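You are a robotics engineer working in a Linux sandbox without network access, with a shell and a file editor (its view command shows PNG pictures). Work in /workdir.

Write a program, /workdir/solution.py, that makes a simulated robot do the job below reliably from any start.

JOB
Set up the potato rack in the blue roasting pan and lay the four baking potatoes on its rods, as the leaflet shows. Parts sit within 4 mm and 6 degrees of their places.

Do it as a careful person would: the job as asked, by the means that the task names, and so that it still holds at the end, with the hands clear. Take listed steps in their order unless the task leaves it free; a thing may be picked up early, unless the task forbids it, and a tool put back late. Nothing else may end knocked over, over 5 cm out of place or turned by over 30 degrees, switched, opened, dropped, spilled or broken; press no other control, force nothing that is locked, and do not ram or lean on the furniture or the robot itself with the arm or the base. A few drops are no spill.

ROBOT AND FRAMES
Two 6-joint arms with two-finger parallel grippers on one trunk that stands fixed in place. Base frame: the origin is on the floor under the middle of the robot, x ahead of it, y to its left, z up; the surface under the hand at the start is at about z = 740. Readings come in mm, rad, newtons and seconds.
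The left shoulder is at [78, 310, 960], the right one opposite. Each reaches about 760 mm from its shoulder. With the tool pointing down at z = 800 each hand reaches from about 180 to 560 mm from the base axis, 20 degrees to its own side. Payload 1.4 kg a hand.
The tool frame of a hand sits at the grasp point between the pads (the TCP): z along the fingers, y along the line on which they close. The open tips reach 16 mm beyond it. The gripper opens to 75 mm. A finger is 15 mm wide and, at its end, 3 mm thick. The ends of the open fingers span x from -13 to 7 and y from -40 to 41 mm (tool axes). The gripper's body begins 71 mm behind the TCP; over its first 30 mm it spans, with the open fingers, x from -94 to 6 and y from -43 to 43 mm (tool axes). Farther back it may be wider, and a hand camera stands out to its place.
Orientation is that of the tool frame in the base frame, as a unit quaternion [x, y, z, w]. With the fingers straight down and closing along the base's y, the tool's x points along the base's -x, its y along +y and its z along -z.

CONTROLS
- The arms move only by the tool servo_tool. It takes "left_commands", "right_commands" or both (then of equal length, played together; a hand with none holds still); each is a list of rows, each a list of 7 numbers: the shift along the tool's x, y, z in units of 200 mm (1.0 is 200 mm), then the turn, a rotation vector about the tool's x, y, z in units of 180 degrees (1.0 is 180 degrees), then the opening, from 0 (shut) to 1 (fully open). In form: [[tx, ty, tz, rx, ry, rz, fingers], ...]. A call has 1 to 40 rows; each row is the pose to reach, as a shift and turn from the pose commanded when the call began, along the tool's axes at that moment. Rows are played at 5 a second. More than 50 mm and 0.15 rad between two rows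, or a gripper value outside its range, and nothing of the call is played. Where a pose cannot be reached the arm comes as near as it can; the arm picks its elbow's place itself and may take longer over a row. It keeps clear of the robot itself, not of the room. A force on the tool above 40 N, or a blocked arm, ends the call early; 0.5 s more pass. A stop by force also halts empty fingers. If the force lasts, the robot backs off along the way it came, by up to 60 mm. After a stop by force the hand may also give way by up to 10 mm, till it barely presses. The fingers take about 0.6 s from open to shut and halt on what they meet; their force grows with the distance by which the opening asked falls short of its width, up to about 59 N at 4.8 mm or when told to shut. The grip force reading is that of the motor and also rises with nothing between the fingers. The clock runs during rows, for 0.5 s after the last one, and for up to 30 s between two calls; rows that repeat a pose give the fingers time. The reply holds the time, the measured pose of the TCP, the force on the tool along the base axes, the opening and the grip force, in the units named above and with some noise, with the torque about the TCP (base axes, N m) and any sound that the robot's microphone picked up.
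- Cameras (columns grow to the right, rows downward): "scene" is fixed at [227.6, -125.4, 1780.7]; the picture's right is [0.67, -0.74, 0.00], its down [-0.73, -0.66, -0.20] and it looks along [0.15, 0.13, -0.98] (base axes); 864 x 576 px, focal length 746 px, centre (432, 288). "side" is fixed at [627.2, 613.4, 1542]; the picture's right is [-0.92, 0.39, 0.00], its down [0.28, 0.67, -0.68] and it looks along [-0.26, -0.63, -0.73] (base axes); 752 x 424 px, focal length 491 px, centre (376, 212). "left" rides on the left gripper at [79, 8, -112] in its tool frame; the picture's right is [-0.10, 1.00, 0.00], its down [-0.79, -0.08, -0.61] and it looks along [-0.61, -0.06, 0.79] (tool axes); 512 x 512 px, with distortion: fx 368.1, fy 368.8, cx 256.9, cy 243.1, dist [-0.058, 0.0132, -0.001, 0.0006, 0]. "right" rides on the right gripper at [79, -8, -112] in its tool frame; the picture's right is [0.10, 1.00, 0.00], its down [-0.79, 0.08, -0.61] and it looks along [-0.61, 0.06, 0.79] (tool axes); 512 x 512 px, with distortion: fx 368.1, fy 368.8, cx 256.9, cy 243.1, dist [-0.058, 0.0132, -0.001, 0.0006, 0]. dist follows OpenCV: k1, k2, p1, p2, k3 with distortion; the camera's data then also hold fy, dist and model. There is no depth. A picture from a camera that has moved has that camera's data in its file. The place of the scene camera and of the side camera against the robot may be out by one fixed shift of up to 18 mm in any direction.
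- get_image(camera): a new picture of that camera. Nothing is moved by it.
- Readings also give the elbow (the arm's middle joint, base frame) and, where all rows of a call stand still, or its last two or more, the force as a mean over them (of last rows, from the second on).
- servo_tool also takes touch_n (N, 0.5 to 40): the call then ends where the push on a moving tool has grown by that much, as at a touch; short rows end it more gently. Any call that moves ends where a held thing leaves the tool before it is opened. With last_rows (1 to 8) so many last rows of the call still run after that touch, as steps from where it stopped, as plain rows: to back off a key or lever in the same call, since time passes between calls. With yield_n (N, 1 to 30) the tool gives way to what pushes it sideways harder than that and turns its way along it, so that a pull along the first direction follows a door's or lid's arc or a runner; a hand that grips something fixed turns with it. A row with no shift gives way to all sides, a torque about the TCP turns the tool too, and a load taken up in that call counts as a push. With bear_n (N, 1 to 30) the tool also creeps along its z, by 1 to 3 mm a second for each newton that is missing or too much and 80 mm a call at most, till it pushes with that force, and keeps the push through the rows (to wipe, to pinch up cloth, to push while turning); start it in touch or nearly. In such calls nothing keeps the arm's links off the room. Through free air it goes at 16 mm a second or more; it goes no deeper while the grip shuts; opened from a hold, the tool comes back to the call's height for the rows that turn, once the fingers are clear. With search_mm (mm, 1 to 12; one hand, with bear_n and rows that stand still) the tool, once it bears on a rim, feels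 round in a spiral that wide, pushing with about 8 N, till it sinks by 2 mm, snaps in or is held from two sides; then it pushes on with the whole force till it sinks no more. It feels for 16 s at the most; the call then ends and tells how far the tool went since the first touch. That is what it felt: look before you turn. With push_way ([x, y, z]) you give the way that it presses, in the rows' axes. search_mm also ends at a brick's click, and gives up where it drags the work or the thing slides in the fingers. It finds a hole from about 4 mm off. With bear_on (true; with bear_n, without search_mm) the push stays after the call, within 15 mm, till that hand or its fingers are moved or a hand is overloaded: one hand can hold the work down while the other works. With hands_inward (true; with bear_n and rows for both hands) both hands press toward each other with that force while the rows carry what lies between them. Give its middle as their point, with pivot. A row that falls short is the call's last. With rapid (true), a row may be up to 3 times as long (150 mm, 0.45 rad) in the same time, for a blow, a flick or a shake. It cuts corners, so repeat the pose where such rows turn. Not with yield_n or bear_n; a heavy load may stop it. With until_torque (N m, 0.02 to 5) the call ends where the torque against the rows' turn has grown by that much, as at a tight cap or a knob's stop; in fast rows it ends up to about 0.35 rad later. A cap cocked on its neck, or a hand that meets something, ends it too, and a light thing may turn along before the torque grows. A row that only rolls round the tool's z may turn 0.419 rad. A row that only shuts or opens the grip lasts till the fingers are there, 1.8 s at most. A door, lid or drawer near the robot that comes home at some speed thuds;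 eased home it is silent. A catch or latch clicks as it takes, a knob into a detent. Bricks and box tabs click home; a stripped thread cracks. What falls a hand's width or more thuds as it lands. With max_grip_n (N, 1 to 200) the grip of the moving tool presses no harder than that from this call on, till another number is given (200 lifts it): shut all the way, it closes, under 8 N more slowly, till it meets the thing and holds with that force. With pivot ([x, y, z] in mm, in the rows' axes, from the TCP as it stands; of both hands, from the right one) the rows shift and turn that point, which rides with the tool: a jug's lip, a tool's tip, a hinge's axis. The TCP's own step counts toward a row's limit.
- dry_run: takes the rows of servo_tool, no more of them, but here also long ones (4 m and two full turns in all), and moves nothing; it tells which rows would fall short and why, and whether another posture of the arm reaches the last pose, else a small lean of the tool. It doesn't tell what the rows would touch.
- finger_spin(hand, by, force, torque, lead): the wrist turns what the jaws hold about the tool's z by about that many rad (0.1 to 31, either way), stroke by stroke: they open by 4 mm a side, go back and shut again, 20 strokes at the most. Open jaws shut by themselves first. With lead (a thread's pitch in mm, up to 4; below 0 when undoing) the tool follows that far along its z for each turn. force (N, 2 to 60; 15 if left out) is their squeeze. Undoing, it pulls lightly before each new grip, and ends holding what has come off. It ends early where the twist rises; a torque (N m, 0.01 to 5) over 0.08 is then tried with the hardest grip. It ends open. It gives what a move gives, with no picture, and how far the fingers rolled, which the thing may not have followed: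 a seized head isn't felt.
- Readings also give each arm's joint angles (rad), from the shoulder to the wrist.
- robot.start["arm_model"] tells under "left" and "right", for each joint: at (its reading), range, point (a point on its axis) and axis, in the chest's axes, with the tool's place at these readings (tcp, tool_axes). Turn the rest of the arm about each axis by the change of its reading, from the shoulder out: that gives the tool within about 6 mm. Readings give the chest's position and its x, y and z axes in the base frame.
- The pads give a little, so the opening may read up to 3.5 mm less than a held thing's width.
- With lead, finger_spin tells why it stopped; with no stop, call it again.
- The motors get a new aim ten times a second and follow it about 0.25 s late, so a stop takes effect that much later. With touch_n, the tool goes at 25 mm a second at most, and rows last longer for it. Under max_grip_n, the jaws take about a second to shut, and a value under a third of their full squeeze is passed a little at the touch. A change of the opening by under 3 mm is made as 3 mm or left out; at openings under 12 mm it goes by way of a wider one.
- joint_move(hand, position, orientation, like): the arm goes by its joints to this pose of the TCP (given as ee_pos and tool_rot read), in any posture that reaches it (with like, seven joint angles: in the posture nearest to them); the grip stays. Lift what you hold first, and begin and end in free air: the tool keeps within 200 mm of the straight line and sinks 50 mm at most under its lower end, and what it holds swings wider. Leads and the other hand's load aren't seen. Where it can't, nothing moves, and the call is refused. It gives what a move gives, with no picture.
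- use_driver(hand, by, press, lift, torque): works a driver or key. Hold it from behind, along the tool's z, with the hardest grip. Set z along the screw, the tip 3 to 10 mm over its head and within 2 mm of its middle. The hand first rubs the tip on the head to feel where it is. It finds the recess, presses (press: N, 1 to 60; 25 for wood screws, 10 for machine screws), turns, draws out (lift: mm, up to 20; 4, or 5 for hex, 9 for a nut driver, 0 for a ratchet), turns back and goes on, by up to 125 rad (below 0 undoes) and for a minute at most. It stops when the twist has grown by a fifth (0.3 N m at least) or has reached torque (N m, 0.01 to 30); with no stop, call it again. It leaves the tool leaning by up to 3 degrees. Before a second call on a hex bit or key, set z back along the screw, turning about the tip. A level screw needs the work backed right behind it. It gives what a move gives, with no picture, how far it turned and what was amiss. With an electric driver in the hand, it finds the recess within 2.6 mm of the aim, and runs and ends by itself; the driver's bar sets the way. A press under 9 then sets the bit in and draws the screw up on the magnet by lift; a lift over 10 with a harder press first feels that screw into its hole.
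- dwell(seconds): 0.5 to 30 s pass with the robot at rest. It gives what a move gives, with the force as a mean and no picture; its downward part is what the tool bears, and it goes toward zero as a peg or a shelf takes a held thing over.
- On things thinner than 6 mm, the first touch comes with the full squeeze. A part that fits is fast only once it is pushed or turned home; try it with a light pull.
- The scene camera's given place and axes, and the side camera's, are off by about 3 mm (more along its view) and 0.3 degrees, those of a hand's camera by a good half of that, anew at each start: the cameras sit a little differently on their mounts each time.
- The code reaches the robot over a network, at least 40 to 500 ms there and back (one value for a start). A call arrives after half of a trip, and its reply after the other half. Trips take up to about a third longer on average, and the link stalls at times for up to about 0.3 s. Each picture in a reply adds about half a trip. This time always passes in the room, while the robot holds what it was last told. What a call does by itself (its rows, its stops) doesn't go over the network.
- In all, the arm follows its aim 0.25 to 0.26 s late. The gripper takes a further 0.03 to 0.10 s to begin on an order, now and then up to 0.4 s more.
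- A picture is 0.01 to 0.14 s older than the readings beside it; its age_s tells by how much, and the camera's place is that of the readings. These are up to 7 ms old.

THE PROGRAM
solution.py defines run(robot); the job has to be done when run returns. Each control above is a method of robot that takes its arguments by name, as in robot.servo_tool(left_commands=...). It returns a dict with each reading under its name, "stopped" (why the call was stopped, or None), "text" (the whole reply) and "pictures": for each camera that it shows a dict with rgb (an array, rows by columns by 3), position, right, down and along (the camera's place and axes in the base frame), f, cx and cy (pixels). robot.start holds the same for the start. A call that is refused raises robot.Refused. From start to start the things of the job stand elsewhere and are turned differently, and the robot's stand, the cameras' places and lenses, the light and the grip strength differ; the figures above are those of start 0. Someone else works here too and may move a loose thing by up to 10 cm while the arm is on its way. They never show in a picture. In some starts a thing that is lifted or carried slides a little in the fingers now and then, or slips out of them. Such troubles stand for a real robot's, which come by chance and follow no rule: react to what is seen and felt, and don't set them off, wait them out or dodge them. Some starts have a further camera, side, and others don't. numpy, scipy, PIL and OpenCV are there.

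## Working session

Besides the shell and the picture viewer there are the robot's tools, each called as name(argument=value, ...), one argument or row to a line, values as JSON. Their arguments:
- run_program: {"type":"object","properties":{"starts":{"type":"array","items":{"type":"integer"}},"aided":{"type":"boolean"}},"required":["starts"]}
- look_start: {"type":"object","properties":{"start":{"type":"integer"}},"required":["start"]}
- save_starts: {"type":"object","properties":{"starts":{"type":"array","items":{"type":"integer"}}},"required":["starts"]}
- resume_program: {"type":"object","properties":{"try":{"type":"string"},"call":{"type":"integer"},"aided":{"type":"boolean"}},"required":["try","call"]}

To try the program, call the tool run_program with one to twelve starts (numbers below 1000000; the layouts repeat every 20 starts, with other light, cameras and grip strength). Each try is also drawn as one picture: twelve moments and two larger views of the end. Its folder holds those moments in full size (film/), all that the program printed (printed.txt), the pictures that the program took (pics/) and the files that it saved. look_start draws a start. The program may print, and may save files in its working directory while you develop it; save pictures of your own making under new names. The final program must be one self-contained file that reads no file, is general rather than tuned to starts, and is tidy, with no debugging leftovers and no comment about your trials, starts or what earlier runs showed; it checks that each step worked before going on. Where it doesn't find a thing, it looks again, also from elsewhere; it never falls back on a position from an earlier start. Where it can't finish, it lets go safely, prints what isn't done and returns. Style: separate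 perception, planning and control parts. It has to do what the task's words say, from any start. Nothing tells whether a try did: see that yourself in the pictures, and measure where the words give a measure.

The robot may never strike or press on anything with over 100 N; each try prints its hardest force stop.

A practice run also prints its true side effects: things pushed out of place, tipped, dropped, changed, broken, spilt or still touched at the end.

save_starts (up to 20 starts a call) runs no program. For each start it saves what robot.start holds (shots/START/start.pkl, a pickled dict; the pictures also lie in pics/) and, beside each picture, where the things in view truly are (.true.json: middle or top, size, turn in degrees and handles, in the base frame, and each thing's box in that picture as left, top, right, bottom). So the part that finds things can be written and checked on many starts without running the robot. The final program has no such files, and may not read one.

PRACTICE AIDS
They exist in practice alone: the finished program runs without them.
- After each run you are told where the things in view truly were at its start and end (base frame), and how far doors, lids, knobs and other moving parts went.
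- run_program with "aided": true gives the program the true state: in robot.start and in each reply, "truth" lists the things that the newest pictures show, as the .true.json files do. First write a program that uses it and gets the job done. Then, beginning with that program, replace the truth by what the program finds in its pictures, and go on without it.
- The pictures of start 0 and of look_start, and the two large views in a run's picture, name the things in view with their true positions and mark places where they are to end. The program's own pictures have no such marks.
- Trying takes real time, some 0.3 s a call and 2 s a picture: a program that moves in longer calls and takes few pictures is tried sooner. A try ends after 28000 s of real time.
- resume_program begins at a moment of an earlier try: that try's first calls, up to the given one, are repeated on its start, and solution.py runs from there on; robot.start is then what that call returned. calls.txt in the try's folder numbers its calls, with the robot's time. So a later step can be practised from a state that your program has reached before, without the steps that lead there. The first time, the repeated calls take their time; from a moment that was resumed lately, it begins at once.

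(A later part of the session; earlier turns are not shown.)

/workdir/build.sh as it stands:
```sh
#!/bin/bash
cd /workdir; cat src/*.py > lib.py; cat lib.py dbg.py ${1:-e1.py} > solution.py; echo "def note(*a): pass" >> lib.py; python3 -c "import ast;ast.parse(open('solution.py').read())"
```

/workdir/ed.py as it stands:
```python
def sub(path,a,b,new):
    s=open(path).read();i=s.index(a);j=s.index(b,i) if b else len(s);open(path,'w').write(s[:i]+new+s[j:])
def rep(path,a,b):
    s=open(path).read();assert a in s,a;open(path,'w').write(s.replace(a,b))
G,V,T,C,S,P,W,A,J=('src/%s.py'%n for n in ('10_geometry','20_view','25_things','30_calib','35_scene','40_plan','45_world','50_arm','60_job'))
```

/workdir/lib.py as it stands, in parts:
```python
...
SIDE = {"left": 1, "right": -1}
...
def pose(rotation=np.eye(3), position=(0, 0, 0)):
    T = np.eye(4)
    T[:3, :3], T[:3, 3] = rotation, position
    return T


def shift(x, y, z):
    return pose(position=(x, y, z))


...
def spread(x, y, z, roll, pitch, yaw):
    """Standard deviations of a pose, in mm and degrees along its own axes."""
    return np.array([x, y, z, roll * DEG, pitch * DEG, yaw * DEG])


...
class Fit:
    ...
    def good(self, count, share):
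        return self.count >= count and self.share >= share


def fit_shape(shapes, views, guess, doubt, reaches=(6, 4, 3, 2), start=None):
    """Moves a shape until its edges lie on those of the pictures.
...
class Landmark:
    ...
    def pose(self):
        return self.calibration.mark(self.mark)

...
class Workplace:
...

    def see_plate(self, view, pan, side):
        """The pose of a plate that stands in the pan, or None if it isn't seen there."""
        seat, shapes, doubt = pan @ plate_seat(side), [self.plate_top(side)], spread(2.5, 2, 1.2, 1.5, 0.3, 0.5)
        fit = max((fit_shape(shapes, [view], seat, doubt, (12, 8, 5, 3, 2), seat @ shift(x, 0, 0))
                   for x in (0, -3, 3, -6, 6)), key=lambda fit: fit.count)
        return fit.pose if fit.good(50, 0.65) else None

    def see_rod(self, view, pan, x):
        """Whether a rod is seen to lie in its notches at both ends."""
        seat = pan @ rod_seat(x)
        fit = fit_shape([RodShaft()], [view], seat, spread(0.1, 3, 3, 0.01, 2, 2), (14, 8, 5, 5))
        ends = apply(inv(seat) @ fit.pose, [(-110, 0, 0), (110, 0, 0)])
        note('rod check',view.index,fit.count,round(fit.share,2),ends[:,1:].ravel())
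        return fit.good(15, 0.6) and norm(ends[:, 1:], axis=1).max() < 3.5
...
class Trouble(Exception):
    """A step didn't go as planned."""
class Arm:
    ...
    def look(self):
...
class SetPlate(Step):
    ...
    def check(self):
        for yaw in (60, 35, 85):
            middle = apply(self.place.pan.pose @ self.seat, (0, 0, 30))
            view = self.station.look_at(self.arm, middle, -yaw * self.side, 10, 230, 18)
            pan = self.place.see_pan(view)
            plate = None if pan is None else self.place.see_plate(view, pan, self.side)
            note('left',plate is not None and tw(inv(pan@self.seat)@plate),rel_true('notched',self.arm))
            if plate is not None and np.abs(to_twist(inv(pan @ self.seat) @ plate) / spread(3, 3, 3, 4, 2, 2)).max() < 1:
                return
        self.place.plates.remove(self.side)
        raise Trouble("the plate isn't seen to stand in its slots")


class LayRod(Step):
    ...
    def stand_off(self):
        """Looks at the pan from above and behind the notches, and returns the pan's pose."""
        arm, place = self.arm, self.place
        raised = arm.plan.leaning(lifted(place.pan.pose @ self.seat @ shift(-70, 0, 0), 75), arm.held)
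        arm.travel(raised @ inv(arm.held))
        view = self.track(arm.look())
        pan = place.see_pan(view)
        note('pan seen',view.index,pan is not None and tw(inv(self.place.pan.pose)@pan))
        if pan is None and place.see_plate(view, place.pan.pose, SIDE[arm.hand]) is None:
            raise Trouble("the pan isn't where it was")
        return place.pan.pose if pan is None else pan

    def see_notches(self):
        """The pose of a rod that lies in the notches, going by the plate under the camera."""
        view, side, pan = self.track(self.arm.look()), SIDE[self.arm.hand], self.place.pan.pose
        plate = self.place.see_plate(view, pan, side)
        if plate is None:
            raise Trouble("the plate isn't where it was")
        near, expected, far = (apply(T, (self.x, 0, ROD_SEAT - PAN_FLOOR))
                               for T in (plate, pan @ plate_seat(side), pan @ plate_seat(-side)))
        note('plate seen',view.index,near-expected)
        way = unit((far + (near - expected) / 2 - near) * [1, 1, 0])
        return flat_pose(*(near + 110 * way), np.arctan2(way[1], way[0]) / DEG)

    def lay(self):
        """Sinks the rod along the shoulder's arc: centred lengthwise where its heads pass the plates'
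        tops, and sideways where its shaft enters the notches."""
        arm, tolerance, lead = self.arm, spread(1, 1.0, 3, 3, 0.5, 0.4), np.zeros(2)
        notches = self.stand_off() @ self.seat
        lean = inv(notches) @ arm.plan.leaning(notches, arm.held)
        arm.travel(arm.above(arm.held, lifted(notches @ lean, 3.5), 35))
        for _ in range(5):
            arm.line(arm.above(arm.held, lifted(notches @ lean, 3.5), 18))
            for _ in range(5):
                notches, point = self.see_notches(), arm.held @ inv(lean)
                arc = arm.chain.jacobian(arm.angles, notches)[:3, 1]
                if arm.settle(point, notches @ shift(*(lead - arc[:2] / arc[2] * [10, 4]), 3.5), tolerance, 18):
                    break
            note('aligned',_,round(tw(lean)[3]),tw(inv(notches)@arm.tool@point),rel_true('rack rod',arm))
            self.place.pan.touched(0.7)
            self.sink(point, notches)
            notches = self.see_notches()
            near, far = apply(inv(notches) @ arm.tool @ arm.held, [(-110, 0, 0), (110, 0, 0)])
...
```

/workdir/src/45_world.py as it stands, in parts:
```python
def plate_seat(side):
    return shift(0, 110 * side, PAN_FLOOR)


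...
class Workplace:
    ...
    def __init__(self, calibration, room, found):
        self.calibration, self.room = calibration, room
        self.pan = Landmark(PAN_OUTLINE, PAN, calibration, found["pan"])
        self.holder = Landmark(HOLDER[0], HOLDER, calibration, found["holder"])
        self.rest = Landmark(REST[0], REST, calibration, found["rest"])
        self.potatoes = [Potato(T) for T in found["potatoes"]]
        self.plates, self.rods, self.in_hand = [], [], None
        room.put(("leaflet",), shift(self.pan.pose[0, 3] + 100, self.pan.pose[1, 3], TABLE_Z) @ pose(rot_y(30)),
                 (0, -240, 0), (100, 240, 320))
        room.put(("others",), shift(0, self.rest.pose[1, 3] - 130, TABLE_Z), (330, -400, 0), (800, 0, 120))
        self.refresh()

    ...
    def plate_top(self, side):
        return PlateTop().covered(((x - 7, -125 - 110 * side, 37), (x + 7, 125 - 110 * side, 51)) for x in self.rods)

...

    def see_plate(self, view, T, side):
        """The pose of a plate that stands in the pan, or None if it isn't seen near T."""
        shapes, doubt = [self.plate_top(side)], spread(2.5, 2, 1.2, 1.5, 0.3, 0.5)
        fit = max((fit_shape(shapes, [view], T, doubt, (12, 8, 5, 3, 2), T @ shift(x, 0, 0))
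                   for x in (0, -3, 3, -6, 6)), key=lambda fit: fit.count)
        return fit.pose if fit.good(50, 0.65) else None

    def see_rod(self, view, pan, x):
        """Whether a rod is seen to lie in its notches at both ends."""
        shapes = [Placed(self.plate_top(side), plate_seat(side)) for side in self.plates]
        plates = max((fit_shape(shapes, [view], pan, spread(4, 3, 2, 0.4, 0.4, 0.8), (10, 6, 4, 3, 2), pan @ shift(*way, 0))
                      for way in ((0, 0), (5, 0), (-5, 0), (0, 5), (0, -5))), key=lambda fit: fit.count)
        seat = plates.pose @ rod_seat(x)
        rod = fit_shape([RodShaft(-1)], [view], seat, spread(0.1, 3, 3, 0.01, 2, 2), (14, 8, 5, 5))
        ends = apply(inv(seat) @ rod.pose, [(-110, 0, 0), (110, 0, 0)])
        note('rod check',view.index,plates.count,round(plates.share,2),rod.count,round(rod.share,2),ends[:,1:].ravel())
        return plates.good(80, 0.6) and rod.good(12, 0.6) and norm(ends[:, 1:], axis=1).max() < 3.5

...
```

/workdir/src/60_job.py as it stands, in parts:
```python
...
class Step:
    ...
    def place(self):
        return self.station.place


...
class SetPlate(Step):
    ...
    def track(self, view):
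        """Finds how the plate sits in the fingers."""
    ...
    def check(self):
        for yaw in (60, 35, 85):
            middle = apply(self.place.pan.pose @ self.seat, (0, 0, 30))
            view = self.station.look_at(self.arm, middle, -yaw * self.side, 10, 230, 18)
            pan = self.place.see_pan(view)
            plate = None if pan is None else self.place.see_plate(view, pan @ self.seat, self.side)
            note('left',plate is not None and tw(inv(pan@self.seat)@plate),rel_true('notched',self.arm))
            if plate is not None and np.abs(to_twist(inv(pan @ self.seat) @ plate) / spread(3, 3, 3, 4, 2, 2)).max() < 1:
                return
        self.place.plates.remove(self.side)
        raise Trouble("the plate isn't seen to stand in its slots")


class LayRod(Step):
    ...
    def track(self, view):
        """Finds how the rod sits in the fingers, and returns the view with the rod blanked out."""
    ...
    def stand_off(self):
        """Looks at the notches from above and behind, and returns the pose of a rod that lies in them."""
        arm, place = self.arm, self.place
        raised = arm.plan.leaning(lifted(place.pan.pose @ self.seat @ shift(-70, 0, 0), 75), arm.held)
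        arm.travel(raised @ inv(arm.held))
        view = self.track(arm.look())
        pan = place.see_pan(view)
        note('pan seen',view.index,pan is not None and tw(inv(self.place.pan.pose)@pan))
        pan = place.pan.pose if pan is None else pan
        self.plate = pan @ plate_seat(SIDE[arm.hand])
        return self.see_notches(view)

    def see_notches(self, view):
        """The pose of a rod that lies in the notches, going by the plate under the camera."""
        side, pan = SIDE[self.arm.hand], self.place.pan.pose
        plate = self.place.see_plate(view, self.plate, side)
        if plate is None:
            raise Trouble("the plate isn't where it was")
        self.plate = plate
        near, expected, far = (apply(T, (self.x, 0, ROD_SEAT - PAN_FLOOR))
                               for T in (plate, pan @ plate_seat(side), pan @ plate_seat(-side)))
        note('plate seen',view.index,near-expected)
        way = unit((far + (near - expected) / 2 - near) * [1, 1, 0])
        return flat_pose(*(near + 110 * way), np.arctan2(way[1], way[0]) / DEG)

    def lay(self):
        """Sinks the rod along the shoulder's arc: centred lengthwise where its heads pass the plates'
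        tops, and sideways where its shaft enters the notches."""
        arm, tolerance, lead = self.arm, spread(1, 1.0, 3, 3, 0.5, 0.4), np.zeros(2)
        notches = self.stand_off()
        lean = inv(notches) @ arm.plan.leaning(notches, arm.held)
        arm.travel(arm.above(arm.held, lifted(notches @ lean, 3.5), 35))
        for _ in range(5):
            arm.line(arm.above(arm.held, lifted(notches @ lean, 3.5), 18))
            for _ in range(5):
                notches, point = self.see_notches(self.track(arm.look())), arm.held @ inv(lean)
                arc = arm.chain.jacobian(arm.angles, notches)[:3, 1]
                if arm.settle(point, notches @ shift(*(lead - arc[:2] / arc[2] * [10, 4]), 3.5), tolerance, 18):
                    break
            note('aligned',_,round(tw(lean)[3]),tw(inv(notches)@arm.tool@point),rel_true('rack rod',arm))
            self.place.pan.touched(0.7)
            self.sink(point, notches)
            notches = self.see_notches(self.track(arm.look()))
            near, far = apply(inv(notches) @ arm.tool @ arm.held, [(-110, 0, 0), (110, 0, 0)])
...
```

```bash
cd /workdir && python3 - <<'E'
from ed import *
sub(W,"    def see_plate(","    def see_rod(",'''    def see_plate(self, view, pan, side):
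        """The pose of a plate that stands in the pan, or None if it isn't seen there."""
        seat, shapes, doubt = pan @ plate_seat(side), [self.plate_top(side)], spread(2.5, 2, 1.2, 1.5, 0.3, 0.5)
        starts = [seat @ shift(x, 0, 0) for x in (0, -3, 3, -6, 6)]
        starts += [self.last_plate @ shift(x, 0, 0) for x in (0, -1.5, 1.5) if self.last_plate is not None]
        fit = max((fit_shape(shapes, [view], seat, doubt, (12, 8, 5, 3, 2), T) for T in starts
                   if norm(T[:3, 3] - seat[:3, 3]) < 10), key=lambda fit: fit.count)
        if not fit.good(50, 0.65):
            return None
        self.last_plate = fit.pose
        return fit.pose

''')
rep(W,"self.plates, self.rods, self.in_hand = [], [], None","self.plates, self.rods, self.in_hand, self.last_plate = [], [], None, None")
rep(J,"self.place.see_plate(view, pan @ self.seat, self.side)","self.place.see_plate(view, pan, self.side)")
rep(J,'''        pan = place.pan.pose if pan is None else pan
        self.plate = pan @ plate_seat(SIDE[arm.hand])
        return self.see_notches(view)
''','''        if pan is None and place.see_plate(view, place.pan.pose, SIDE[arm.hand]) is None:
            raise Trouble("the pan isn't where it was")
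        return place.pan.pose if pan is None else pan
''')
rep(J,"""Looks at the notches from above and behind, and returns the pose of a rod that lies in them.""","""Looks at the pan from above and behind the notches, and returns the pan's pose.""")
rep(J,'''    def see_notches(self, view):
''','''    def see_notches(self):
''')
rep(J,'''        side, pan = SIDE[self.arm.hand], self.place.pan.pose
        plate = self.place.see_plate(view, self.plate, side)
        if plate is None:
            raise Trouble("the plate isn't where it was")
        self.plate = plate
''','''        view, side, pan = self.track(self.arm.look()), SIDE[self.arm.hand], self.place.pan.pose
        plate = self.place.see_plate(view, pan, side)
        if plate is None:
            raise Trouble("the plate isn't where it was")
''')
rep(J,"notches = self.stand_off()","notches = self.stand_off() @ self.seat")
rep(J,"self.see_notches(self.track(arm.look()))","self.see_notches()")
E
./build.sh
```

```text
(no output)
```

run_program(
  starts=[41,42],
  aided=true,
)

```text
start 41: the program ran to its end; ended at 724 s after 482 calls; force stops 0; side effects: none; picture: runs/025_start41/film.png
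truly, at the start (base frame, mm): roasting pan middle [585.0, 0.0, 754.0], turned -90.0 degrees; notched plate middle [394.0, 27.0, 772.0], turned -80.0 degrees; notched plate middle [441.0, 35.0, 772.0], turned -80.0 degrees; rack rod middle [490.0, -190.0, 762.0], turned 11.0 degrees; rack rod middle [496.0, -223.0, 762.0], turned 11.0 degrees; rack rod middle [502.0, -255.0, 762.0], turned 11.0 degrees; rack rod middle [508.0, -287.0, 762.0], turned 11.0 degrees; baking potato middle [484.0, 190.0, 760.0], turned -6.0 degrees; baking potato middle [486.0, 288.0, 760.0], turned 175.0 degrees; baking potato middle [611.0, 200.0, 760.0], turned -178.0 degrees; baking potato middle [610.0, 278.0, 760.0], turned 7.0 degrees; spacer sleeve middle [430.0, -480.0, 761.0], turned -90.0 degrees; spacer sleeve middle [430.0, -550.0, 761.0], turned -90.0 degrees; ricing disc middle [530.0, -450.0, 761.0], turned -90.0 degrees; disc rest middle [530.0, -450.0, 750.0], turned -90.0 degrees; press plunger middle [530.0, -550.0, 797.0], turned -90.0 degrees
truly, at the end (base frame, mm): roasting pan middle [585.0, 0.0, 754.0], turned -90.0 degrees; notched plate middle [584.0, 110.0, 770.0], turned 0.0 degrees; notched plate middle [586.0, -110.0, 770.0], turned 180.0 degrees; rack rod middle [565.0, -1.0, 788.0], turned 90.0 degrees; rack rod middle [529.0, 0.0, 788.0], turned 90.0 degrees; rack rod middle [641.0, 0.0, 788.0], turned 90.0 degrees; rack rod middle [605.0, -1.0, 788.0], turned 90.0 degrees; baking potato middle [623.0, -50.0, 808.0], turned -88.0 degrees; baking potato middle [623.0, 51.0, 808.0], turned 93.0 degrees; baking potato middle [549.0, -53.0, 808.0], turned 92.0 degrees; baking potato middle [545.0, 52.0, 808.0], turned -87.0 degrees; spacer sleeve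 middle [430.0, -480.0, 761.0], turned -90.0 degrees; spacer sleeve middle [430.0, -550.0, 761.0], turned -90.0 degrees; ricing disc middle [530.0, -450.0, 761.0], turned -90.0 degrees; disc rest middle [530.0, -450.0, 750.0], turned -90.0 degrees; press plunger middle [530.0, -550.0, 797.0], turned -90.0 degrees
The job is done.
FINAL 0,2,0/2/3 0,-1,0/3/3 2,-1,0/2/2 -2,0,0/3/2

start 42: the program ran to its end; ended at 540 s after 369 calls; force stops 0; side effects: none; picture: runs/025_start42/film.png
truly, at the start (base frame, mm): roasting pan middle [567.0, -14.0, 754.0], turned -91.0 degrees; notched plate middle [373.0, 32.0, 772.0], turned -93.0 degrees; notched plate middle [421.0, 30.0, 772.0], turned -93.0 degrees; rack rod middle [518.0, -225.0, 762.0], turned 4.0 degrees; rack rod middle [521.0, -258.0, 762.0], turned 4.0 degrees; rack rod middle [523.0, -291.0, 762.0], turned 4.0 degrees; rack rod middle [525.0, -324.0, 762.0], turned 4.0 degrees; baking potato middle [484.0, 190.0, 760.0], turned -6.0 degrees; baking potato middle [486.0, 288.0, 760.0], turned 175.0 degrees; baking potato middle [611.0, 200.0, 760.0], turned -178.0 degrees; baking potato middle [610.0, 278.0, 760.0], turned 7.0 degrees; spacer sleeve middle [430.0, -480.0, 761.0], turned -90.0 degrees; spacer sleeve middle [430.0, -550.0, 761.0], turned -90.0 degrees; ricing disc middle [530.0, -450.0, 761.0], turned -90.0 degrees; disc rest middle [530.0, -450.0, 750.0], turned -90.0 degrees; press plunger middle [530.0, -550.0, 797.0], turned -90.0 degrees
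truly, at the end (base frame, mm): roasting pan middle [567.0, -14.0, 754.0], turned -91.0 degrees; notched plate middle [569.0, 96.0, 770.0], turned -1.0 degrees; notched plate middle [564.0, -124.0, 770.0], turned 179.0 degrees; rack rod middle [546.0, -14.0, 788.0], turned 89.0 degrees; rack rod middle [511.0, -13.0, 788.0], turned 89.0 degrees; rack rod middle [621.0, -15.0, 788.0], turned 89.0 degrees; rack rod middle [588.0, -15.0, 788.0], turned 89.0 degrees; baking potato middle [528.0, -65.0, 808.0], turned 91.0 degrees; baking potato middle [604.0, -68.0, 809.0], turned 91.0 degrees; baking potato middle [606.0, 35.0, 809.0], turned 91.0 degrees; baking potato middle [530.0, 38.0, 808.0], turned -90.0 degrees; spacer sleeve middle [430.0, -480.0, 761.0], turned -90.0 degrees; spacer sleeve middle [430.0, -550.0, 761.0], turned -90.0 degrees; ricing disc middle [530.0, -450.0, 761.0], turned -90.0 degrees; disc rest middle [530.0, -450.0, 750.0], turned -90.0 degrees; press plunger middle [530.0, -550.0, 797.0], turned -90.0 degrees
The job is done.
FINAL 0,-1,1/2/3 0,-2,1/2/1 0,0,0/2/2 0,-1,0/1/5
```

```bash
cd /workdir && for s in 41 42; do grep -E "^(MOVE|laid|settled|TROUBLE|rod check)" runs/025_start$s/log.txt | cut -c1-170; echo; done
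```

```text
rod check 30 301 0.95 48 1.0 [-0.7   0.78 -0.58  0.66]
rod check 37 255 0.94 52 1.0 [ 0.2  -0.18  0.33 -0.29]
rod check 47 212 0.94 33 0.97 [-0.51  0.81 -0.71  1.13]
rod check 53 178 0.92 42 0.98 [-0.49  0.69 -0.54  0.76]
MOVE left 2 (38, 52) pitch 38 roll 0 cost 1.3
settled [ 1.44  0.45 -1.39  2.54  4.31  0.35] ('TRUE', [-1.0, 2.0, 0.0], 3, 3)
laid 70 (38, 52) [0.42 4.14 1.61] [ 2.    3.55 -1.04] False ('TRUE', [-1.0, 2.0, 0.0], 3, 3)
MOVE left 2 (38, 52) pitch 38 roll 0 cost 1.5
settled [ 0.29 -0.16 -0.47  2.24  4.54  1.1 ] ('TRUE', [-1.0, -1.0, 0.0], 3, 3)
laid 78 (38, 52) [0.52 3.94 1.95] [ 1.27 -0.1  -0.43] True ('TRUE', [-1.0, -1.0, 0.0], 3, 3)
MOVE left 1 (-38, 52) pitch 44 roll 0 cost 0.7
settled [-1.03  0.59 -1.09  2.2   4.29  0.29] ('TRUE', [-1.0, 1.0, 0.0], 1, 4)
laid 98 (-38, 52) [3.74 4.86 0.83] [ 1.53  2.07 -0.95] True ('TRUE', [-1.0, 1.0, 0.0], 1, 4)
MOVE right 1 (38, -52) pitch 44 roll 0 cost 1.7
settled [-1.   -0.59  0.52  3.31  3.51  0.54] ('TRUE', [0.0, 2.0, 0.0], 2, 3)
laid 111 (38, -52) [2.56 4.41 1.59] [ 1.21  2.11 -0.42] True ('TRUE', [0.0, 2.0, 0.0], 2, 3)
laid 111 (38, 52) [1.17 3.86 2.3 ] [ 1.16 -0.31 -0.58] True ('TRUE', [0.0, -1.0, 0.0], 3, 3)
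MOVE left 3 (-38, -52) pitch 38 roll 0 cost 0.7
settled [ 0.46 -0.2  -2.09  2.42  5.02  1.06] ('TRUE', [0.0, 0.0, 0.0], 3, 3)
laid 120 (-38, -52) [4.22 3.22 3.42] [ 1.74 -0.55 -2.11] False ('TRUE', [0.0, 0.0, 0.0], 3, 3)
MOVE right 3 (-38, -52) pitch 32 roll 0 cost 0.1
settled [-0.65  0.43 -1.17 -0.38 -0.13  1.31] ('TRUE', [2.0, -1.0, 0.0], 2, 2)
laid 132 (-38, -52) [-0.11 -1.09  2.15] [ 3.56 -0.6  -1.73] True ('TRUE', [2.0, -1.0, 0.0], 2, 2)
MOVE left 0 (-38, 52) pitch 44 roll 0 cost 0.7
settled [-1.2  -0.68 -0.87 -0.88 -0.12  1.52] ('TRUE', [-2.0, 0.0, 0.0], 3, 2)
laid 141 (-38, 52) [-0.82  1.01  2.65] [-0.    0.47 -1.25] True ('TRUE', [-2.0, 0.0, 0.0], 3, 2)
laid 141 (-38, -52) [-0.41 -1.41  2.28] [ 3.   -1.04 -2.51] True ('TRUE', [2.0, -1.0, 0.0], 2, 2)
laid 142 (-38, 52) [-0.82  1.24  3.65] [ 0.61  0.74 -1.6 ] True ('TRUE', [-2.0, 0.0, 0.0], 3, 2)
laid 142 (-38, -52) [-0.41 -1.33  2.36] [ 3.38 -0.97 -2.72] True ('TRUE', [2.0, -1.0, 0.0], 2, 2)
laid 143 (38, -52) [2.61 4.86 1.98] [ 1.04  2.39 -1.2 ] True ('TRUE', [0.0, 2.0, 0.0], 2, 3)
laid 143 (38, 52) [1.02 3.72 2.65] [ 0.39 -0.15 -0.76] True ('TRUE', [0.0, -1.0, 0.0], 3, 3)

rod check 30 296 0.94 47 1.0 [-0.29  0.24 -0.47  0.39]
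rod check 37 249 0.93 50 1.0 [ 0.52 -0.33  0.79 -0.5 ]
rod check 44 214 0.93 26 0.96 [ 0.03 -0.04 -0.17  0.22]
rod check 51 183 0.92 43 1.0 [-0.67  0.72 -0.48  0.51]
MOVE left 0 (38, -52) pitch 44 roll 0 cost 2.1
settled [-0.87  0.14 -0.35  0.2   5.46  0.71] ('TRUE', [-0.1, -1.3, 1.0], 2, 3)
laid 70 (38, -52) [1.11 3.56 2.03] [ 0.35 -0.54 -0.36] True ('TRUE', [-0.1, -1.3, 1.0], 2, 3)
MOVE left 2 (38, 52) pitch 32 roll 0 cost 0.8
settled [-0.61 -0.63  0.04  1.06  2.62  1.66] ('TRUE', [0.1, -2.3, 1.0], 2, 1)
laid 81 (38, -52) [1.4  3.09 2.67] [ 0.6  -0.7  -0.74] True ('TRUE', [-0.1, -1.3, 1.0], 2, 3)
laid 81 (38, 52) [0.71 1.77 1.14] [ 1.02 -1.19 -0.03] True ('TRUE', [0.1, -2.3, 1.0], 2, 1)
MOVE right 1 (-38, -52) pitch 44 roll 0 cost 0.6
settled [-0.42 -1.23  0.21  0.37  0.45  1.22] ('TRUE', [-0.1, 0.3, 0.0], 2, 2)
laid 94 (-38, -52) [-0.1   1.63 -0.03] [ 1.98  1.2  -0.96] True ('TRUE', [-0.1, 0.3, 0.0], 2, 2)
MOVE left 3 (-38, 52) pitch 38 roll 0 cost 0.4
settled [ 0.35  0.38  0.83  4.16  2.61 -0.51] ('TRUE', [0.1, -0.7, 0.0], 1, 5)
laid 113 (-38, -52) [ 0.24  1.48 -0.72] [ 1.84  0.82 -1.01] True ('TRUE', [-0.1, 0.3, 0.0], 2, 2)
laid 113 (-38, 52) [ 3.57  4.78 -0.14] [2.62 0.26 1.68] True ('TRUE', [0.1, -0.7, 0.0], 1, 5)
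laid 114 (-38, -52) [ 0.19  1.21 -0.69] [ 1.91  0.51 -1.22] True ('TRUE', [-0.1, 0.3, 0.0], 2, 2)
laid 114 (-38, 52) [4.03 5.62 0.18] [ 2.57 -0.04  2.08] True ('TRUE', [0.1, -0.7, 0.0], 1, 5)
laid 115 (38, -52) [0.7  3.13 1.91] [-1.21  0.6   1.3 ] True ('TRUE', [-0.1, -1.3, 1.0], 2, 3)
laid 115 (38, 52) [-0.52  1.08  2.87] [0.9  2.26 1.02] True ('TRUE', [0.1, -2.3, 1.0], 2, 1)
```

View /workdir/runs/025_start42/film.png

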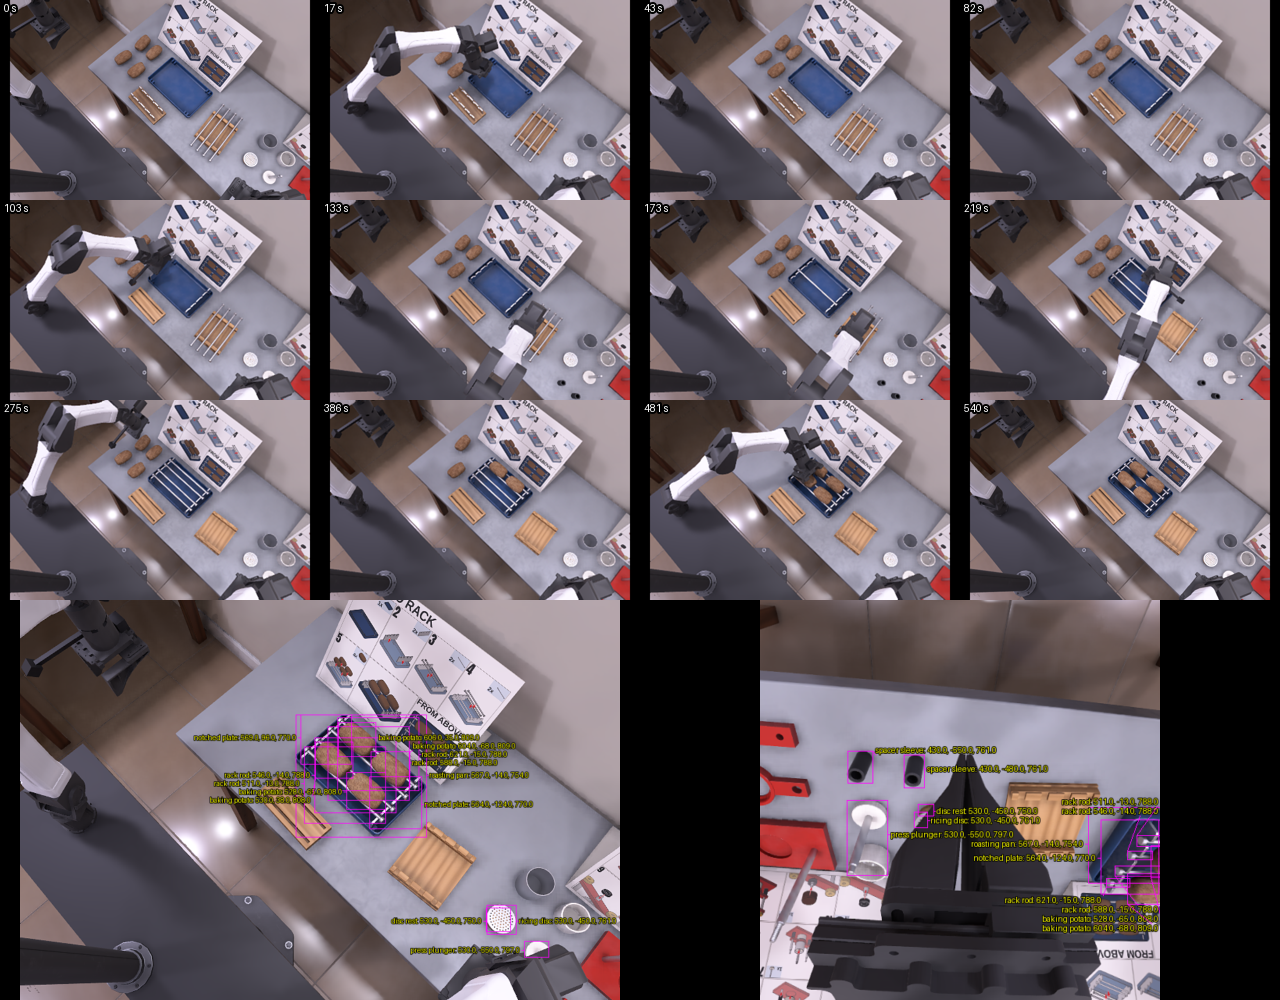

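run_program(
  starts=[43,44,45,46,47,48,49,50,51,52,53,54],
  aided=true,
)

```text
start 43: the program ran to its end; ended at 559 s after 309 calls; force stops 0; side effects: none; picture: runs/026_start43/film.png
truly, at the start (base frame, mm): roasting pan middle [535.0, 0.0, 754.0], turned -90.0 degrees; notched plate middle [331.0, -12.0, 772.0], turned -96.0 degrees; notched plate middle [379.0, -18.0, 772.0], turned -96.0 degrees; rack rod middle [453.0, -218.0, 762.0], turned -8.0 degrees; rack rod middle [448.0, -251.0, 762.0], turned -8.0 degrees; rack rod middle [443.0, -284.0, 762.0], turned -8.0 degrees; rack rod middle [438.0, -316.0, 762.0], turned -8.0 degrees; baking potato middle [434.0, 190.0, 760.0], turned -6.0 degrees; baking potato middle [436.0, 288.0, 760.0], turned 175.0 degrees; baking potato middle [561.0, 200.0, 760.0], turned -178.0 degrees; baking potato middle [560.0, 278.0, 760.0], turned 7.0 degrees; plate holder middle [355.0, -15.0, 749.0], turned -96.0 degrees; rod rest middle [445.0, -268.0, 751.0], turned -98.0 degrees; spacer sleeve middle [380.0, -480.0, 761.0], turned -90.0 degrees; ricing disc middle [480.0, -450.0, 761.0], turned -90.0 degrees; disc rest middle [480.0, -450.0, 750.0], turned -90.0 degrees
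truly, at the end (base frame, mm): roasting pan middle [535.0, 0.0, 754.0], turned -90.0 degrees; notched plate middle [534.0, 110.0, 770.0], turned 0.0 degrees; notched plate middle [534.0, -110.0, 770.0], turned 180.0 degrees; rack rod middle [512.0, 0.0, 788.0], turned 90.0 degrees; rack rod middle [479.0, -1.0, 788.0], turned 90.0 degrees; rack rod middle [589.0, 0.0, 788.0], turned 90.0 degrees; rack rod middle [555.0, 0.0, 788.0], turned 90.0 degrees; baking potato middle [495.0, -51.0, 809.0], turned -88.0 degrees; baking potato middle [572.0, -52.0, 808.0], turned 92.0 degrees; baking potato middle [572.0, 52.0, 808.0], turned 92.0 degrees; baking potato middle [496.0, 52.0, 809.0], turned -88.0 degrees; spacer sleeve middle [380.0, -480.0, 761.0], turned -90.0 degrees; spacer sleeve middle [380.0, -550.0, 761.0], turned -90.0 degrees; ricing disc middle [480.0, -450.0, 761.0], turned -90.0 degrees; disc rest middle [480.0, -450.0, 750.0], turned -90.0 degrees; press plunger middle [480.0, -550.0, 797.0], turned -90.0 degrees
The job is done.
FINAL -1,0,0/2/3 -1,0,0/2/3 -2,1,1/2/3 -1,0,1/2/3

start 44: the program ran to its end; ended at 971 s after 578 calls; force stops 0; side effects: none; picture: runs/026_start44/film.png
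truly, at the start (base frame, mm): roasting pan middle [564.0, -57.0, 754.0], turned -93.0 degrees; notched plate middle [390.0, -11.0, 772.0], turned -92.0 degrees; notched plate middle [438.0, -13.0, 772.0], turned -92.0 degrees; rack rod middle [539.0, -283.0, 762.0], turned -12.0 degrees; rack rod middle [532.0, -315.0, 762.0], turned -12.0 degrees; rack rod middle [525.0, -347.0, 762.0], turned -12.0 degrees; rack rod middle [518.0, -380.0, 762.0], turned -12.0 degrees; baking potato middle [484.0, 140.0, 760.0], turned -6.0 degrees; baking potato middle [486.0, 238.0, 760.0], turned 175.0 degrees; baking potato middle [611.0, 150.0, 760.0], turned -178.0 degrees; baking potato middle [610.0, 228.0, 760.0], turned 7.0 degrees; plate holder middle [414.0, -12.0, 749.0], turned -92.0 degrees; rod rest middle [528.0, -332.0, 751.0], turned -102.0 degrees
truly, at the end (base frame, mm): roasting pan middle [564.0, -57.0, 754.0], turned -93.0 degrees; notched plate middle [569.0, 53.0, 770.0], turned -3.0 degrees; notched plate middle [558.0, -167.0, 770.0], turned 177.0 degrees; rack rod middle [543.0, -57.0, 788.0], turned 87.0 degrees; rack rod middle [508.0, -55.0, 788.0], turned 87.0 degrees; rack rod middle [618.0, -60.0, 788.0], turned 87.0 degrees; rack rod middle [584.0, -58.0, 788.0], turned 87.0 degrees; baking potato middle [604.0, -6.0, 809.0], turned 88.0 degrees; baking potato middle [599.0, -111.0, 809.0], turned 89.0 degrees; baking potato middle [523.0, -108.0, 808.0], turned 89.0 degrees; baking potato middle [529.0, -3.0, 808.0], turned -90.0 degrees; spacer sleeve middle [430.0, -530.0, 761.0], turned -90.0 degrees; spacer sleeve middle [430.0, -600.0, 761.0], turned -90.0 degrees; ricing disc middle [530.0, -500.0, 761.0], turned -90.0 degrees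; disc rest middle [530.0, -500.0, 750.0], turned -90.0 degrees; rod rest middle [528.0, -332.0, 751.0], turned -102.0 degrees
Trouble with the potatoes: the potato isn't where the fingers took it
Trouble with the potatoes: the potato isn't where the fingers took it
Trouble with the potatoes: the potato isn't where the fingers took it
Trouble with the potatoes: the potato isn't where the fingers took it
The job is done.
FINAL 0,0,1/2/3 -1,1,1/1/2 0,-1,0/2/2 0,0,0/3/4

start 45: the simulator could not run this start; take another

start 46: the program ran to its end; ended at 919 s after 455 calls; force stops 0; side effects: none; picture: runs/026_start46/film.png
truly, at the start (base frame, mm): roasting pan middle [523.0, -8.0, 754.0], turned -88.0 degrees; notched plate middle [329.0, -19.0, 772.0], turned -92.0 degrees; notched plate middle [377.0, -21.0, 772.0], turned -92.0 degrees; rack rod middle [500.0, -204.0, 762.0], turned 2.0 degrees; rack rod middle [501.0, -237.0, 762.0], turned 2.0 degrees; rack rod middle [502.0, -270.0, 762.0], turned 2.0 degrees; rack rod middle [504.0, -303.0, 762.0], turned 2.0 degrees; baking potato middle [434.0, 190.0, 760.0], turned -6.0 degrees; baking potato middle [436.0, 288.0, 760.0], turned 175.0 degrees; baking potato middle [561.0, 200.0, 760.0], turned -178.0 degrees; baking potato middle [560.0, 278.0, 760.0], turned 7.0 degrees; spacer sleeve middle [380.0, -480.0, 761.0], turned -90.0 degrees; spacer sleeve middle [380.0, -550.0, 761.0], turned -90.0 degrees; ricing disc middle [480.0, -450.0, 761.0], turned -90.0 degrees; disc rest middle [480.0, -450.0, 750.0], turned -90.0 degrees; press plunger middle [480.0, -550.0, 797.0], turned -90.0 degrees
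truly, at the end (base frame, mm): roasting pan middle [523.0, -8.0, 754.0], turned -88.0 degrees; notched plate middle [518.0, 102.0, 770.0], turned 2.0 degrees; notched plate middle [525.0, -118.0, 770.0], turned -178.0 degrees; rack rod middle [501.0, -9.0, 788.0], turned 92.0 degrees; rack rod middle [466.0, -10.0, 788.0], turned 92.0 degrees; rack rod middle [577.0, -6.0, 788.0], turned 92.0 degrees; rack rod middle [542.0, -8.0, 788.0], turned 92.0 degrees; baking potato middle [486.0, -61.0, 808.0], turned -86.0 degrees; baking potato middle [559.0, 43.0, 808.0], turned 93.0 degrees; baking potato middle [561.0, -60.0, 808.0], turned 93.0 degrees; baking potato middle [481.0, 43.0, 808.0], turned -86.0 degrees; spacer sleeve middle [380.0, -480.0, 761.0], turned -90.0 degrees; spacer sleeve middle [380.0, -550.0, 761.0], turned -90.0 degrees; ricing disc middle [480.0, -450.0, 761.0], turned -90.0 degrees; disc rest middle [480.0, -450.0, 750.0], turned -90.0 degrees; press plunger middle [480.0, -550.0, 797.0], turned -90.0 degrees
The job is done.
FINAL -2,-1,0/1/3 0,-2,0/1/2 -1,0,0/2/4 -2,0,0/2/3

start 47: the program ran to its end; ended at 737 s after 347 calls; force stops 0; side effects: none; picture: runs/026_start47/film.png
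truly, at the start (base frame, mm): roasting pan middle [574.0, -107.0, 754.0], turned -94.0 degrees; notched plate middle [384.0, -150.0, 772.0], turned -85.0 degrees; notched plate middle [432.0, -146.0, 772.0], turned -85.0 degrees; rack rod middle [517.0, -319.0, 762.0], turned -3.0 degrees; rack rod middle [516.0, -352.0, 762.0], turned -3.0 degrees; rack rod middle [514.0, -384.0, 762.0], turned -3.0 degrees; rack rod middle [512.0, -417.0, 762.0], turned -3.0 degrees; baking potato middle [484.0, 90.0, 760.0], turned -6.0 degrees; baking potato middle [486.0, 188.0, 760.0], turned 175.0 degrees; baking potato middle [611.0, 100.0, 760.0], turned -178.0 degrees; baking potato middle [610.0, 178.0, 760.0], turned 7.0 degrees; spacer sleeve middle [430.0, -580.0, 761.0], turned -90.0 degrees; spacer sleeve middle [430.0, -650.0, 761.0], turned -90.0 degrees; ricing disc middle [530.0, -550.0, 761.0], turned -90.0 degrees; disc rest middle [530.0, -550.0, 750.0], turned -90.0 degrees; rod rest middle [515.0, -369.0, 751.0], turned -93.0 degrees
truly, at the end (base frame, mm): roasting pan middle [574.0, -107.0, 754.0], turned -94.0 degrees; notched plate middle [581.0, 2.0, 770.0], turned -4.0 degrees; notched plate middle [565.0, -217.0, 770.0], turned 176.0 degrees; rack rod middle [552.0, -105.0, 788.0], turned 86.0 degrees; rack rod middle [518.0, -102.0, 788.0], turned 86.0 degrees; rack rod middle [628.0, -111.0, 788.0], turned 86.0 degrees; rack rod middle [594.0, -108.0, 788.0], turned 86.0 degrees; baking potato middle [615.0, -58.0, 808.0], turned 88.0 degrees; baking potato middle [531.0, -157.0, 809.0], turned 87.0 degrees; baking potato middle [608.0, -161.0, 809.0], turned 89.0 degrees; baking potato middle [539.0, -54.0, 808.0], turned -92.0 degrees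; spacer sleeve middle [430.0, -580.0, 761.0], turned -90.0 degrees; rod rest middle [515.0, -369.0, 751.0], turned -93.0 degrees; spacer sleeve middle [430.0, -650.0, 761.0], turned -90.0 degrees; ricing disc middle [530.0, -550.0, 761.0], turned -90.0 degrees; disc rest middle [530.0, -550.0, 750.0], turned -90.0 degrees
Trouble with the potatoes: 0 not on the rods, 1 lying askew
The job is done.
FINAL 0,0,1/3/2 0,0,0/2/2 -1,-1,1/1/3 -1,-2,0/2/3

start 48: the program ran to its end; ended at 1699 s after 891 calls; force stops 0; side effects: none; picture: runs/026_start48/film.png
truly, at the start (base frame, mm): roasting pan middle [575.0, 46.0, 754.0], turned -90.0 degrees; notched plate middle [399.0, 47.0, 772.0], turned -98.0 degrees; notched plate middle [446.0, 40.0, 772.0], turned -98.0 degrees; rack rod middle [489.0, -138.0, 762.0], turned 11.0 degrees; rack rod middle [495.0, -170.0, 762.0], turned 11.0 degrees; rack rod middle [502.0, -202.0, 762.0], turned 11.0 degrees; rack rod middle [509.0, -235.0, 762.0], turned 11.0 degrees; baking potato middle [484.0, 240.0, 760.0], turned -6.0 degrees; baking potato middle [486.0, 338.0, 760.0], turned 175.0 degrees; baking potato middle [611.0, 250.0, 760.0], turned -178.0 degrees; baking potato middle [610.0, 328.0, 760.0], turned 7.0 degrees; spacer sleeve middle [430.0, -430.0, 761.0], turned -90.0 degrees; spacer sleeve middle [430.0, -500.0, 761.0], turned -90.0 degrees; ricing disc middle [530.0, -400.0, 761.0], turned -90.0 degrees; press plunger middle [530.0, -500.0, 797.0], turned -90.0 degrees; disc rest middle [530.0, -400.0, 750.0], turned -90.0 degrees
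truly, at the end (base frame, mm): roasting pan middle [575.0, 46.0, 754.0], turned -90.0 degrees; notched plate middle [574.0, 156.0, 770.0], turned 0.0 degrees; notched plate middle [574.0, -64.0, 770.0], turned -180.0 degrees; rack rod middle [554.0, 46.0, 788.0], turned 90.0 degrees; rack rod middle [518.0, 47.0, 788.0], turned 90.0 degrees; rack rod middle [630.0, 47.0, 788.0], turned 90.0 degrees; rack rod middle [595.0, 46.0, 788.0], turned 90.0 degrees; baking potato middle [536.0, -7.0, 808.0], turned -92.0 degrees; baking potato middle [613.0, -8.0, 808.0], turned 93.0 degrees; baking potato middle [613.0, 97.0, 808.0], turned 91.0 degrees; baking potato middle [537.0, 99.0, 808.0], turned -88.0 degrees; spacer sleeve middle [430.0, -430.0, 761.0], turned -90.0 degrees; spacer sleeve middle [430.0, -500.0, 761.0], turned -90.0 degrees; ricing disc middle [530.0, -400.0, 761.0], turned -90.0 degrees; press plunger middle [530.0, -500.0, 797.0], turned -90.0 degrees; disc rest middle [530.0, -400.0, 750.0], turned -90.0 degrees
Trouble with the potatoes: 0 not on the rods, 1 lying askew
Trouble with the potatoes: 0 not on the rods, 1 lying askew
Trouble with the potatoes: 0 not on the rods, 1 lying askew
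The job is done.
FINAL 0,-2,0/3/1 0,-1,0/1/2 -1,-1,0/-2/5 0,1,0/2/4

start 49: the program ran to its end; ended at 644 s after 401 calls; force stops 0; side effects: none; picture: runs/026_start49/film.png
truly, at the start (base frame, mm): roasting pan middle [585.0, 50.0, 754.0], turned -90.0 degrees; notched plate middle [395.0, -10.0, 772.0], turned -102.0 degrees; notched plate middle [442.0, -20.0, 772.0], turned -102.0 degrees; rack rod middle [497.0, -172.0, 762.0], turned 11.0 degrees; rack rod middle [503.0, -204.0, 762.0], turned 11.0 degrees; rack rod middle [510.0, -237.0, 762.0], turned 11.0 degrees; rack rod middle [516.0, -269.0, 762.0], turned 11.0 degrees; baking potato middle [484.0, 240.0, 760.0], turned -6.0 degrees; baking potato middle [486.0, 338.0, 760.0], turned 175.0 degrees; baking potato middle [611.0, 250.0, 760.0], turned -178.0 degrees; baking potato middle [610.0, 328.0, 760.0], turned 7.0 degrees; plate holder middle [418.0, -15.0, 749.0], turned -102.0 degrees; rod rest middle [506.0, -221.0, 751.0], turned -79.0 degrees; ricing disc middle [530.0, -400.0, 761.0], turned -90.0 degrees; disc rest middle [530.0, -400.0, 750.0], turned -90.0 degrees
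truly, at the end (base frame, mm): roasting pan middle [585.0, 50.0, 754.0], turned -90.0 degrees; notched plate middle [584.0, 160.0, 770.0], turned 0.0 degrees; notched plate middle [586.0, -60.0, 770.0], turned 180.0 degrees; rack rod middle [564.0, 49.0, 788.0], turned 90.0 degrees; rack rod middle [529.0, 50.0, 788.0], turned 90.0 degrees; rack rod middle [640.0, 51.0, 788.0], turned 90.0 degrees; rack rod middle [606.0, 51.0, 788.0], turned 90.0 degrees; baking potato middle [547.0, 0.0, 808.0], turned -87.0 degrees; baking potato middle [623.0, 101.0, 809.0], turned 92.0 degrees; baking potato middle [624.0, -2.0, 809.0], turned 91.0 degrees; baking potato middle [547.0, 103.0, 808.0], turned -88.0 degrees; spacer sleeve middle [430.0, -430.0, 761.0], turned -90.0 degrees; spacer sleeve middle [430.0, -500.0, 761.0], turned -90.0 degrees; ricing disc middle [530.0, -400.0, 761.0], turned -90.0 degrees; press plunger middle [530.0, -500.0, 797.0], turned -90.0 degrees; disc rest middle [530.0, -400.0, 750.0], turned -90.0 degrees
Trouble with the potatoes: 0 not on the rods, 1 lying askew
The job is done.
FINAL 1,0,1/1/1 0,-1,1/2/3 0,2,0/3/3 0,1,0/2/3

start 50: the simulator could not run this start; take another

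start 51: the program ran to its end; ended at 648 s after 373 calls; force stops 0; side effects: none; picture: runs/026_start51/film.png
truly, at the start (base frame, mm): roasting pan middle [570.0, -53.0, 754.0], turned -85.0 degrees; notched plate middle [393.0, 1.0, 772.0], turned -92.0 degrees; notched plate middle [441.0, -1.0, 772.0], turned -92.0 degrees; rack rod middle [477.0, -235.0, 762.0], turned -3.0 degrees; rack rod middle [476.0, -268.0, 762.0], turned -3.0 degrees; rack rod middle [474.0, -301.0, 762.0], turned -3.0 degrees; rack rod middle [473.0, -334.0, 762.0], turned -3.0 degrees; baking potato middle [484.0, 140.0, 760.0], turned -6.0 degrees; baking potato middle [486.0, 238.0, 760.0], turned 175.0 degrees; baking potato middle [611.0, 150.0, 760.0], turned -178.0 degrees; baking potato middle [610.0, 228.0, 760.0], turned 7.0 degrees; plate holder middle [417.0, 0.0, 749.0], turned -92.0 degrees; rod rest middle [475.0, -285.0, 751.0], turned -93.0 degrees
truly, at the end (base frame, mm): roasting pan middle [570.0, -53.0, 754.0], turned -85.0 degrees; notched plate middle [559.0, 57.0, 770.0], turned 5.0 degrees; notched plate middle [579.0, -162.0, 770.0], turned -175.0 degrees; rack rod middle [548.0, -54.0, 788.0], turned 95.0 degrees; rack rod middle [514.0, -57.0, 788.0], turned 95.0 degrees; rack rod middle [624.0, -46.0, 788.0], turned 95.0 degrees; rack rod middle [589.0, -51.0, 788.0], turned 95.0 degrees; baking potato middle [602.0, 5.0, 808.0], turned 97.0 degrees; baking potato middle [612.0, -101.0, 808.0], turned 98.0 degrees; baking potato middle [536.0, -109.0, 808.0], turned 97.0 degrees; baking potato middle [527.0, -6.0, 808.0], turned -82.0 degrees; spacer sleeve middle [430.0, -530.0, 761.0], turned -90.0 degrees;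 spacer sleeve middle [430.0, -600.0, 761.0], turned -90.0 degrees; ricing disc middle [530.0, -500.0, 761.0], turned -90.0 degrees; rod rest middle [475.0, -286.0, 751.0], turned -92.0 degrees; disc rest middle [530.0, -500.0, 750.0], turned -90.0 degrees
The job is done.
FINAL 0,0,0/3/3 -1,3,0/2/3 -1,-1,0/2/2 -1,-1,0/3/3

start 52: the simulator could not run this start; take another

start 53: the simulator could not run this start; take another

start 54: the program did not end by itself; ended at 249 s after 183 calls; force stops 0; side effects: roast rod2 is still touched; picture: runs/026_start54/film.png
truly, at the start (base frame, mm): roasting pan middle [585.0, -50.0, 754.0], turned -90.0 degrees; notched plate middle [400.0, -26.0, 772.0], turned -77.0 degrees; notched plate middle [447.0, -15.0, 772.0], turned -77.0 degrees; rack rod middle [502.0, -282.0, 762.0], turned 18.0 degrees; rack rod middle [512.0, -313.0, 762.0], turned 18.0 degrees; rack rod middle [523.0, -344.0, 762.0], turned 18.0 degrees; rack rod middle [533.0, -376.0, 762.0], turned 18.0 degrees; baking potato middle [484.0, 140.0, 760.0], turned -6.0 degrees; baking potato middle [486.0, 238.0, 760.0], turned 175.0 degrees; baking potato middle [611.0, 150.0, 760.0], turned -178.0 degrees; baking potato middle [610.0, 228.0, 760.0], turned 7.0 degrees; spacer sleeve middle [430.0, -530.0, 761.0], turned -90.0 degrees; spacer sleeve middle [430.0, -600.0, 761.0], turned -90.0 degrees; ricing disc middle [530.0, -500.0, 761.0], turned -90.0 degrees; disc rest middle [530.0, -500.0, 750.0], turned -90.0 degrees; press plunger middle [530.0, -600.0, 797.0], turned -90.0 degrees
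truly, at the end (base frame, mm): roasting pan middle [585.0, -50.0, 754.0], turned -90.0 degrees; notched plate middle [584.0, 60.0, 770.0], turned 0.0 degrees; notched plate middle [584.0, -160.0, 770.0], turned 180.0 degrees; rack rod middle [563.0, -50.0, 788.0], turned 90.0 degrees; rack rod middle [529.0, -49.0, 788.0], turned 90.0 degrees; rack rod middle [638.0, -50.0, 789.0], turned 90.0 degrees; rack rod middle [533.0, -376.0, 762.0], turned 18.0 degrees; baking potato middle [484.0, 140.0, 760.0], turned -6.0 degrees; baking potato middle [486.0, 238.0, 760.0], turned 175.0 degrees; baking potato middle [611.0, 150.0, 760.0], turned -178.0 degrees; baking potato middle [610.0, 228.0, 760.0], turned 7.0 degrees; rack leaflet middle [786.0, -63.0, 873.0], turned -89.0 degrees; plate holder middle [424.0, -21.0, 749.0], turned -77.0 degrees; rod rest middle [518.0, -329.0, 751.0], turned -72.0 degrees; hopper tube middle [635.0, -505.0, 770.0], turned -90.0 degrees; ricing disc middle [530.0, -500.0, 761.0], turned -90.0 degrees
```

```bash
cd /workdir && ls runs/026_start54 runs/026_start45 2>&1 | head -20; tail -5 runs/026_start54/printed.txt; tail -3 runs/026_start54/calls.txt | cut -c1-200; free -m; df -h /workdir | tail -1; du -sh runs; ls -la runs/026_start48
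```

```text
runs/026_start45:
pics
printed.txt
solution.py

runs/026_start54:
calls.txt
film
film.png
pics
printed.txt
solution.py
181 247.2 s servo_tool
182 248.8 s servo_tool
183 248.9 s get_image
               total        used        free      shared  buff/cache   available
Mem:            3984         368        3435          13         412        3616
Swap:              0           0           0
/dev/vda        252G  9.7G   72G  12% /
6.7G	runs
total 213912
drwxr-xr-x  4 agent agent      4096 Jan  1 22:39 .
drwxr-xr-x 88 agent agent      4096 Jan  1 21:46 ..
-rw-r--r--  1 agent agent     20401 Jan  1  1970 calls.txt
drwxr-xr-x  2 agent agent      4096 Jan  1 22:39 film
-rw-r--r--  1 agent agent   1425281 Jan  1  1970 film.png
-rw-r--r--  1 agent agent    103533 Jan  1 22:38 log.txt
-rw-r--r--  1 agent agent   1741237 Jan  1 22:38 moves.pkl
drwxr-xr-x  2 agent agent     20480 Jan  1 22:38 pics
-rw-r--r--  1 agent agent       248 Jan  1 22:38 printed.txt
-rw-r--r--  1 agent agent    110110 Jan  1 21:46 solution.py
-rw-r--r--  1 agent agent   2066026 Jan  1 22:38 truths.pkl
-rw-r--r--  1 agent agent 213523584 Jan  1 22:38 views.pkl
```

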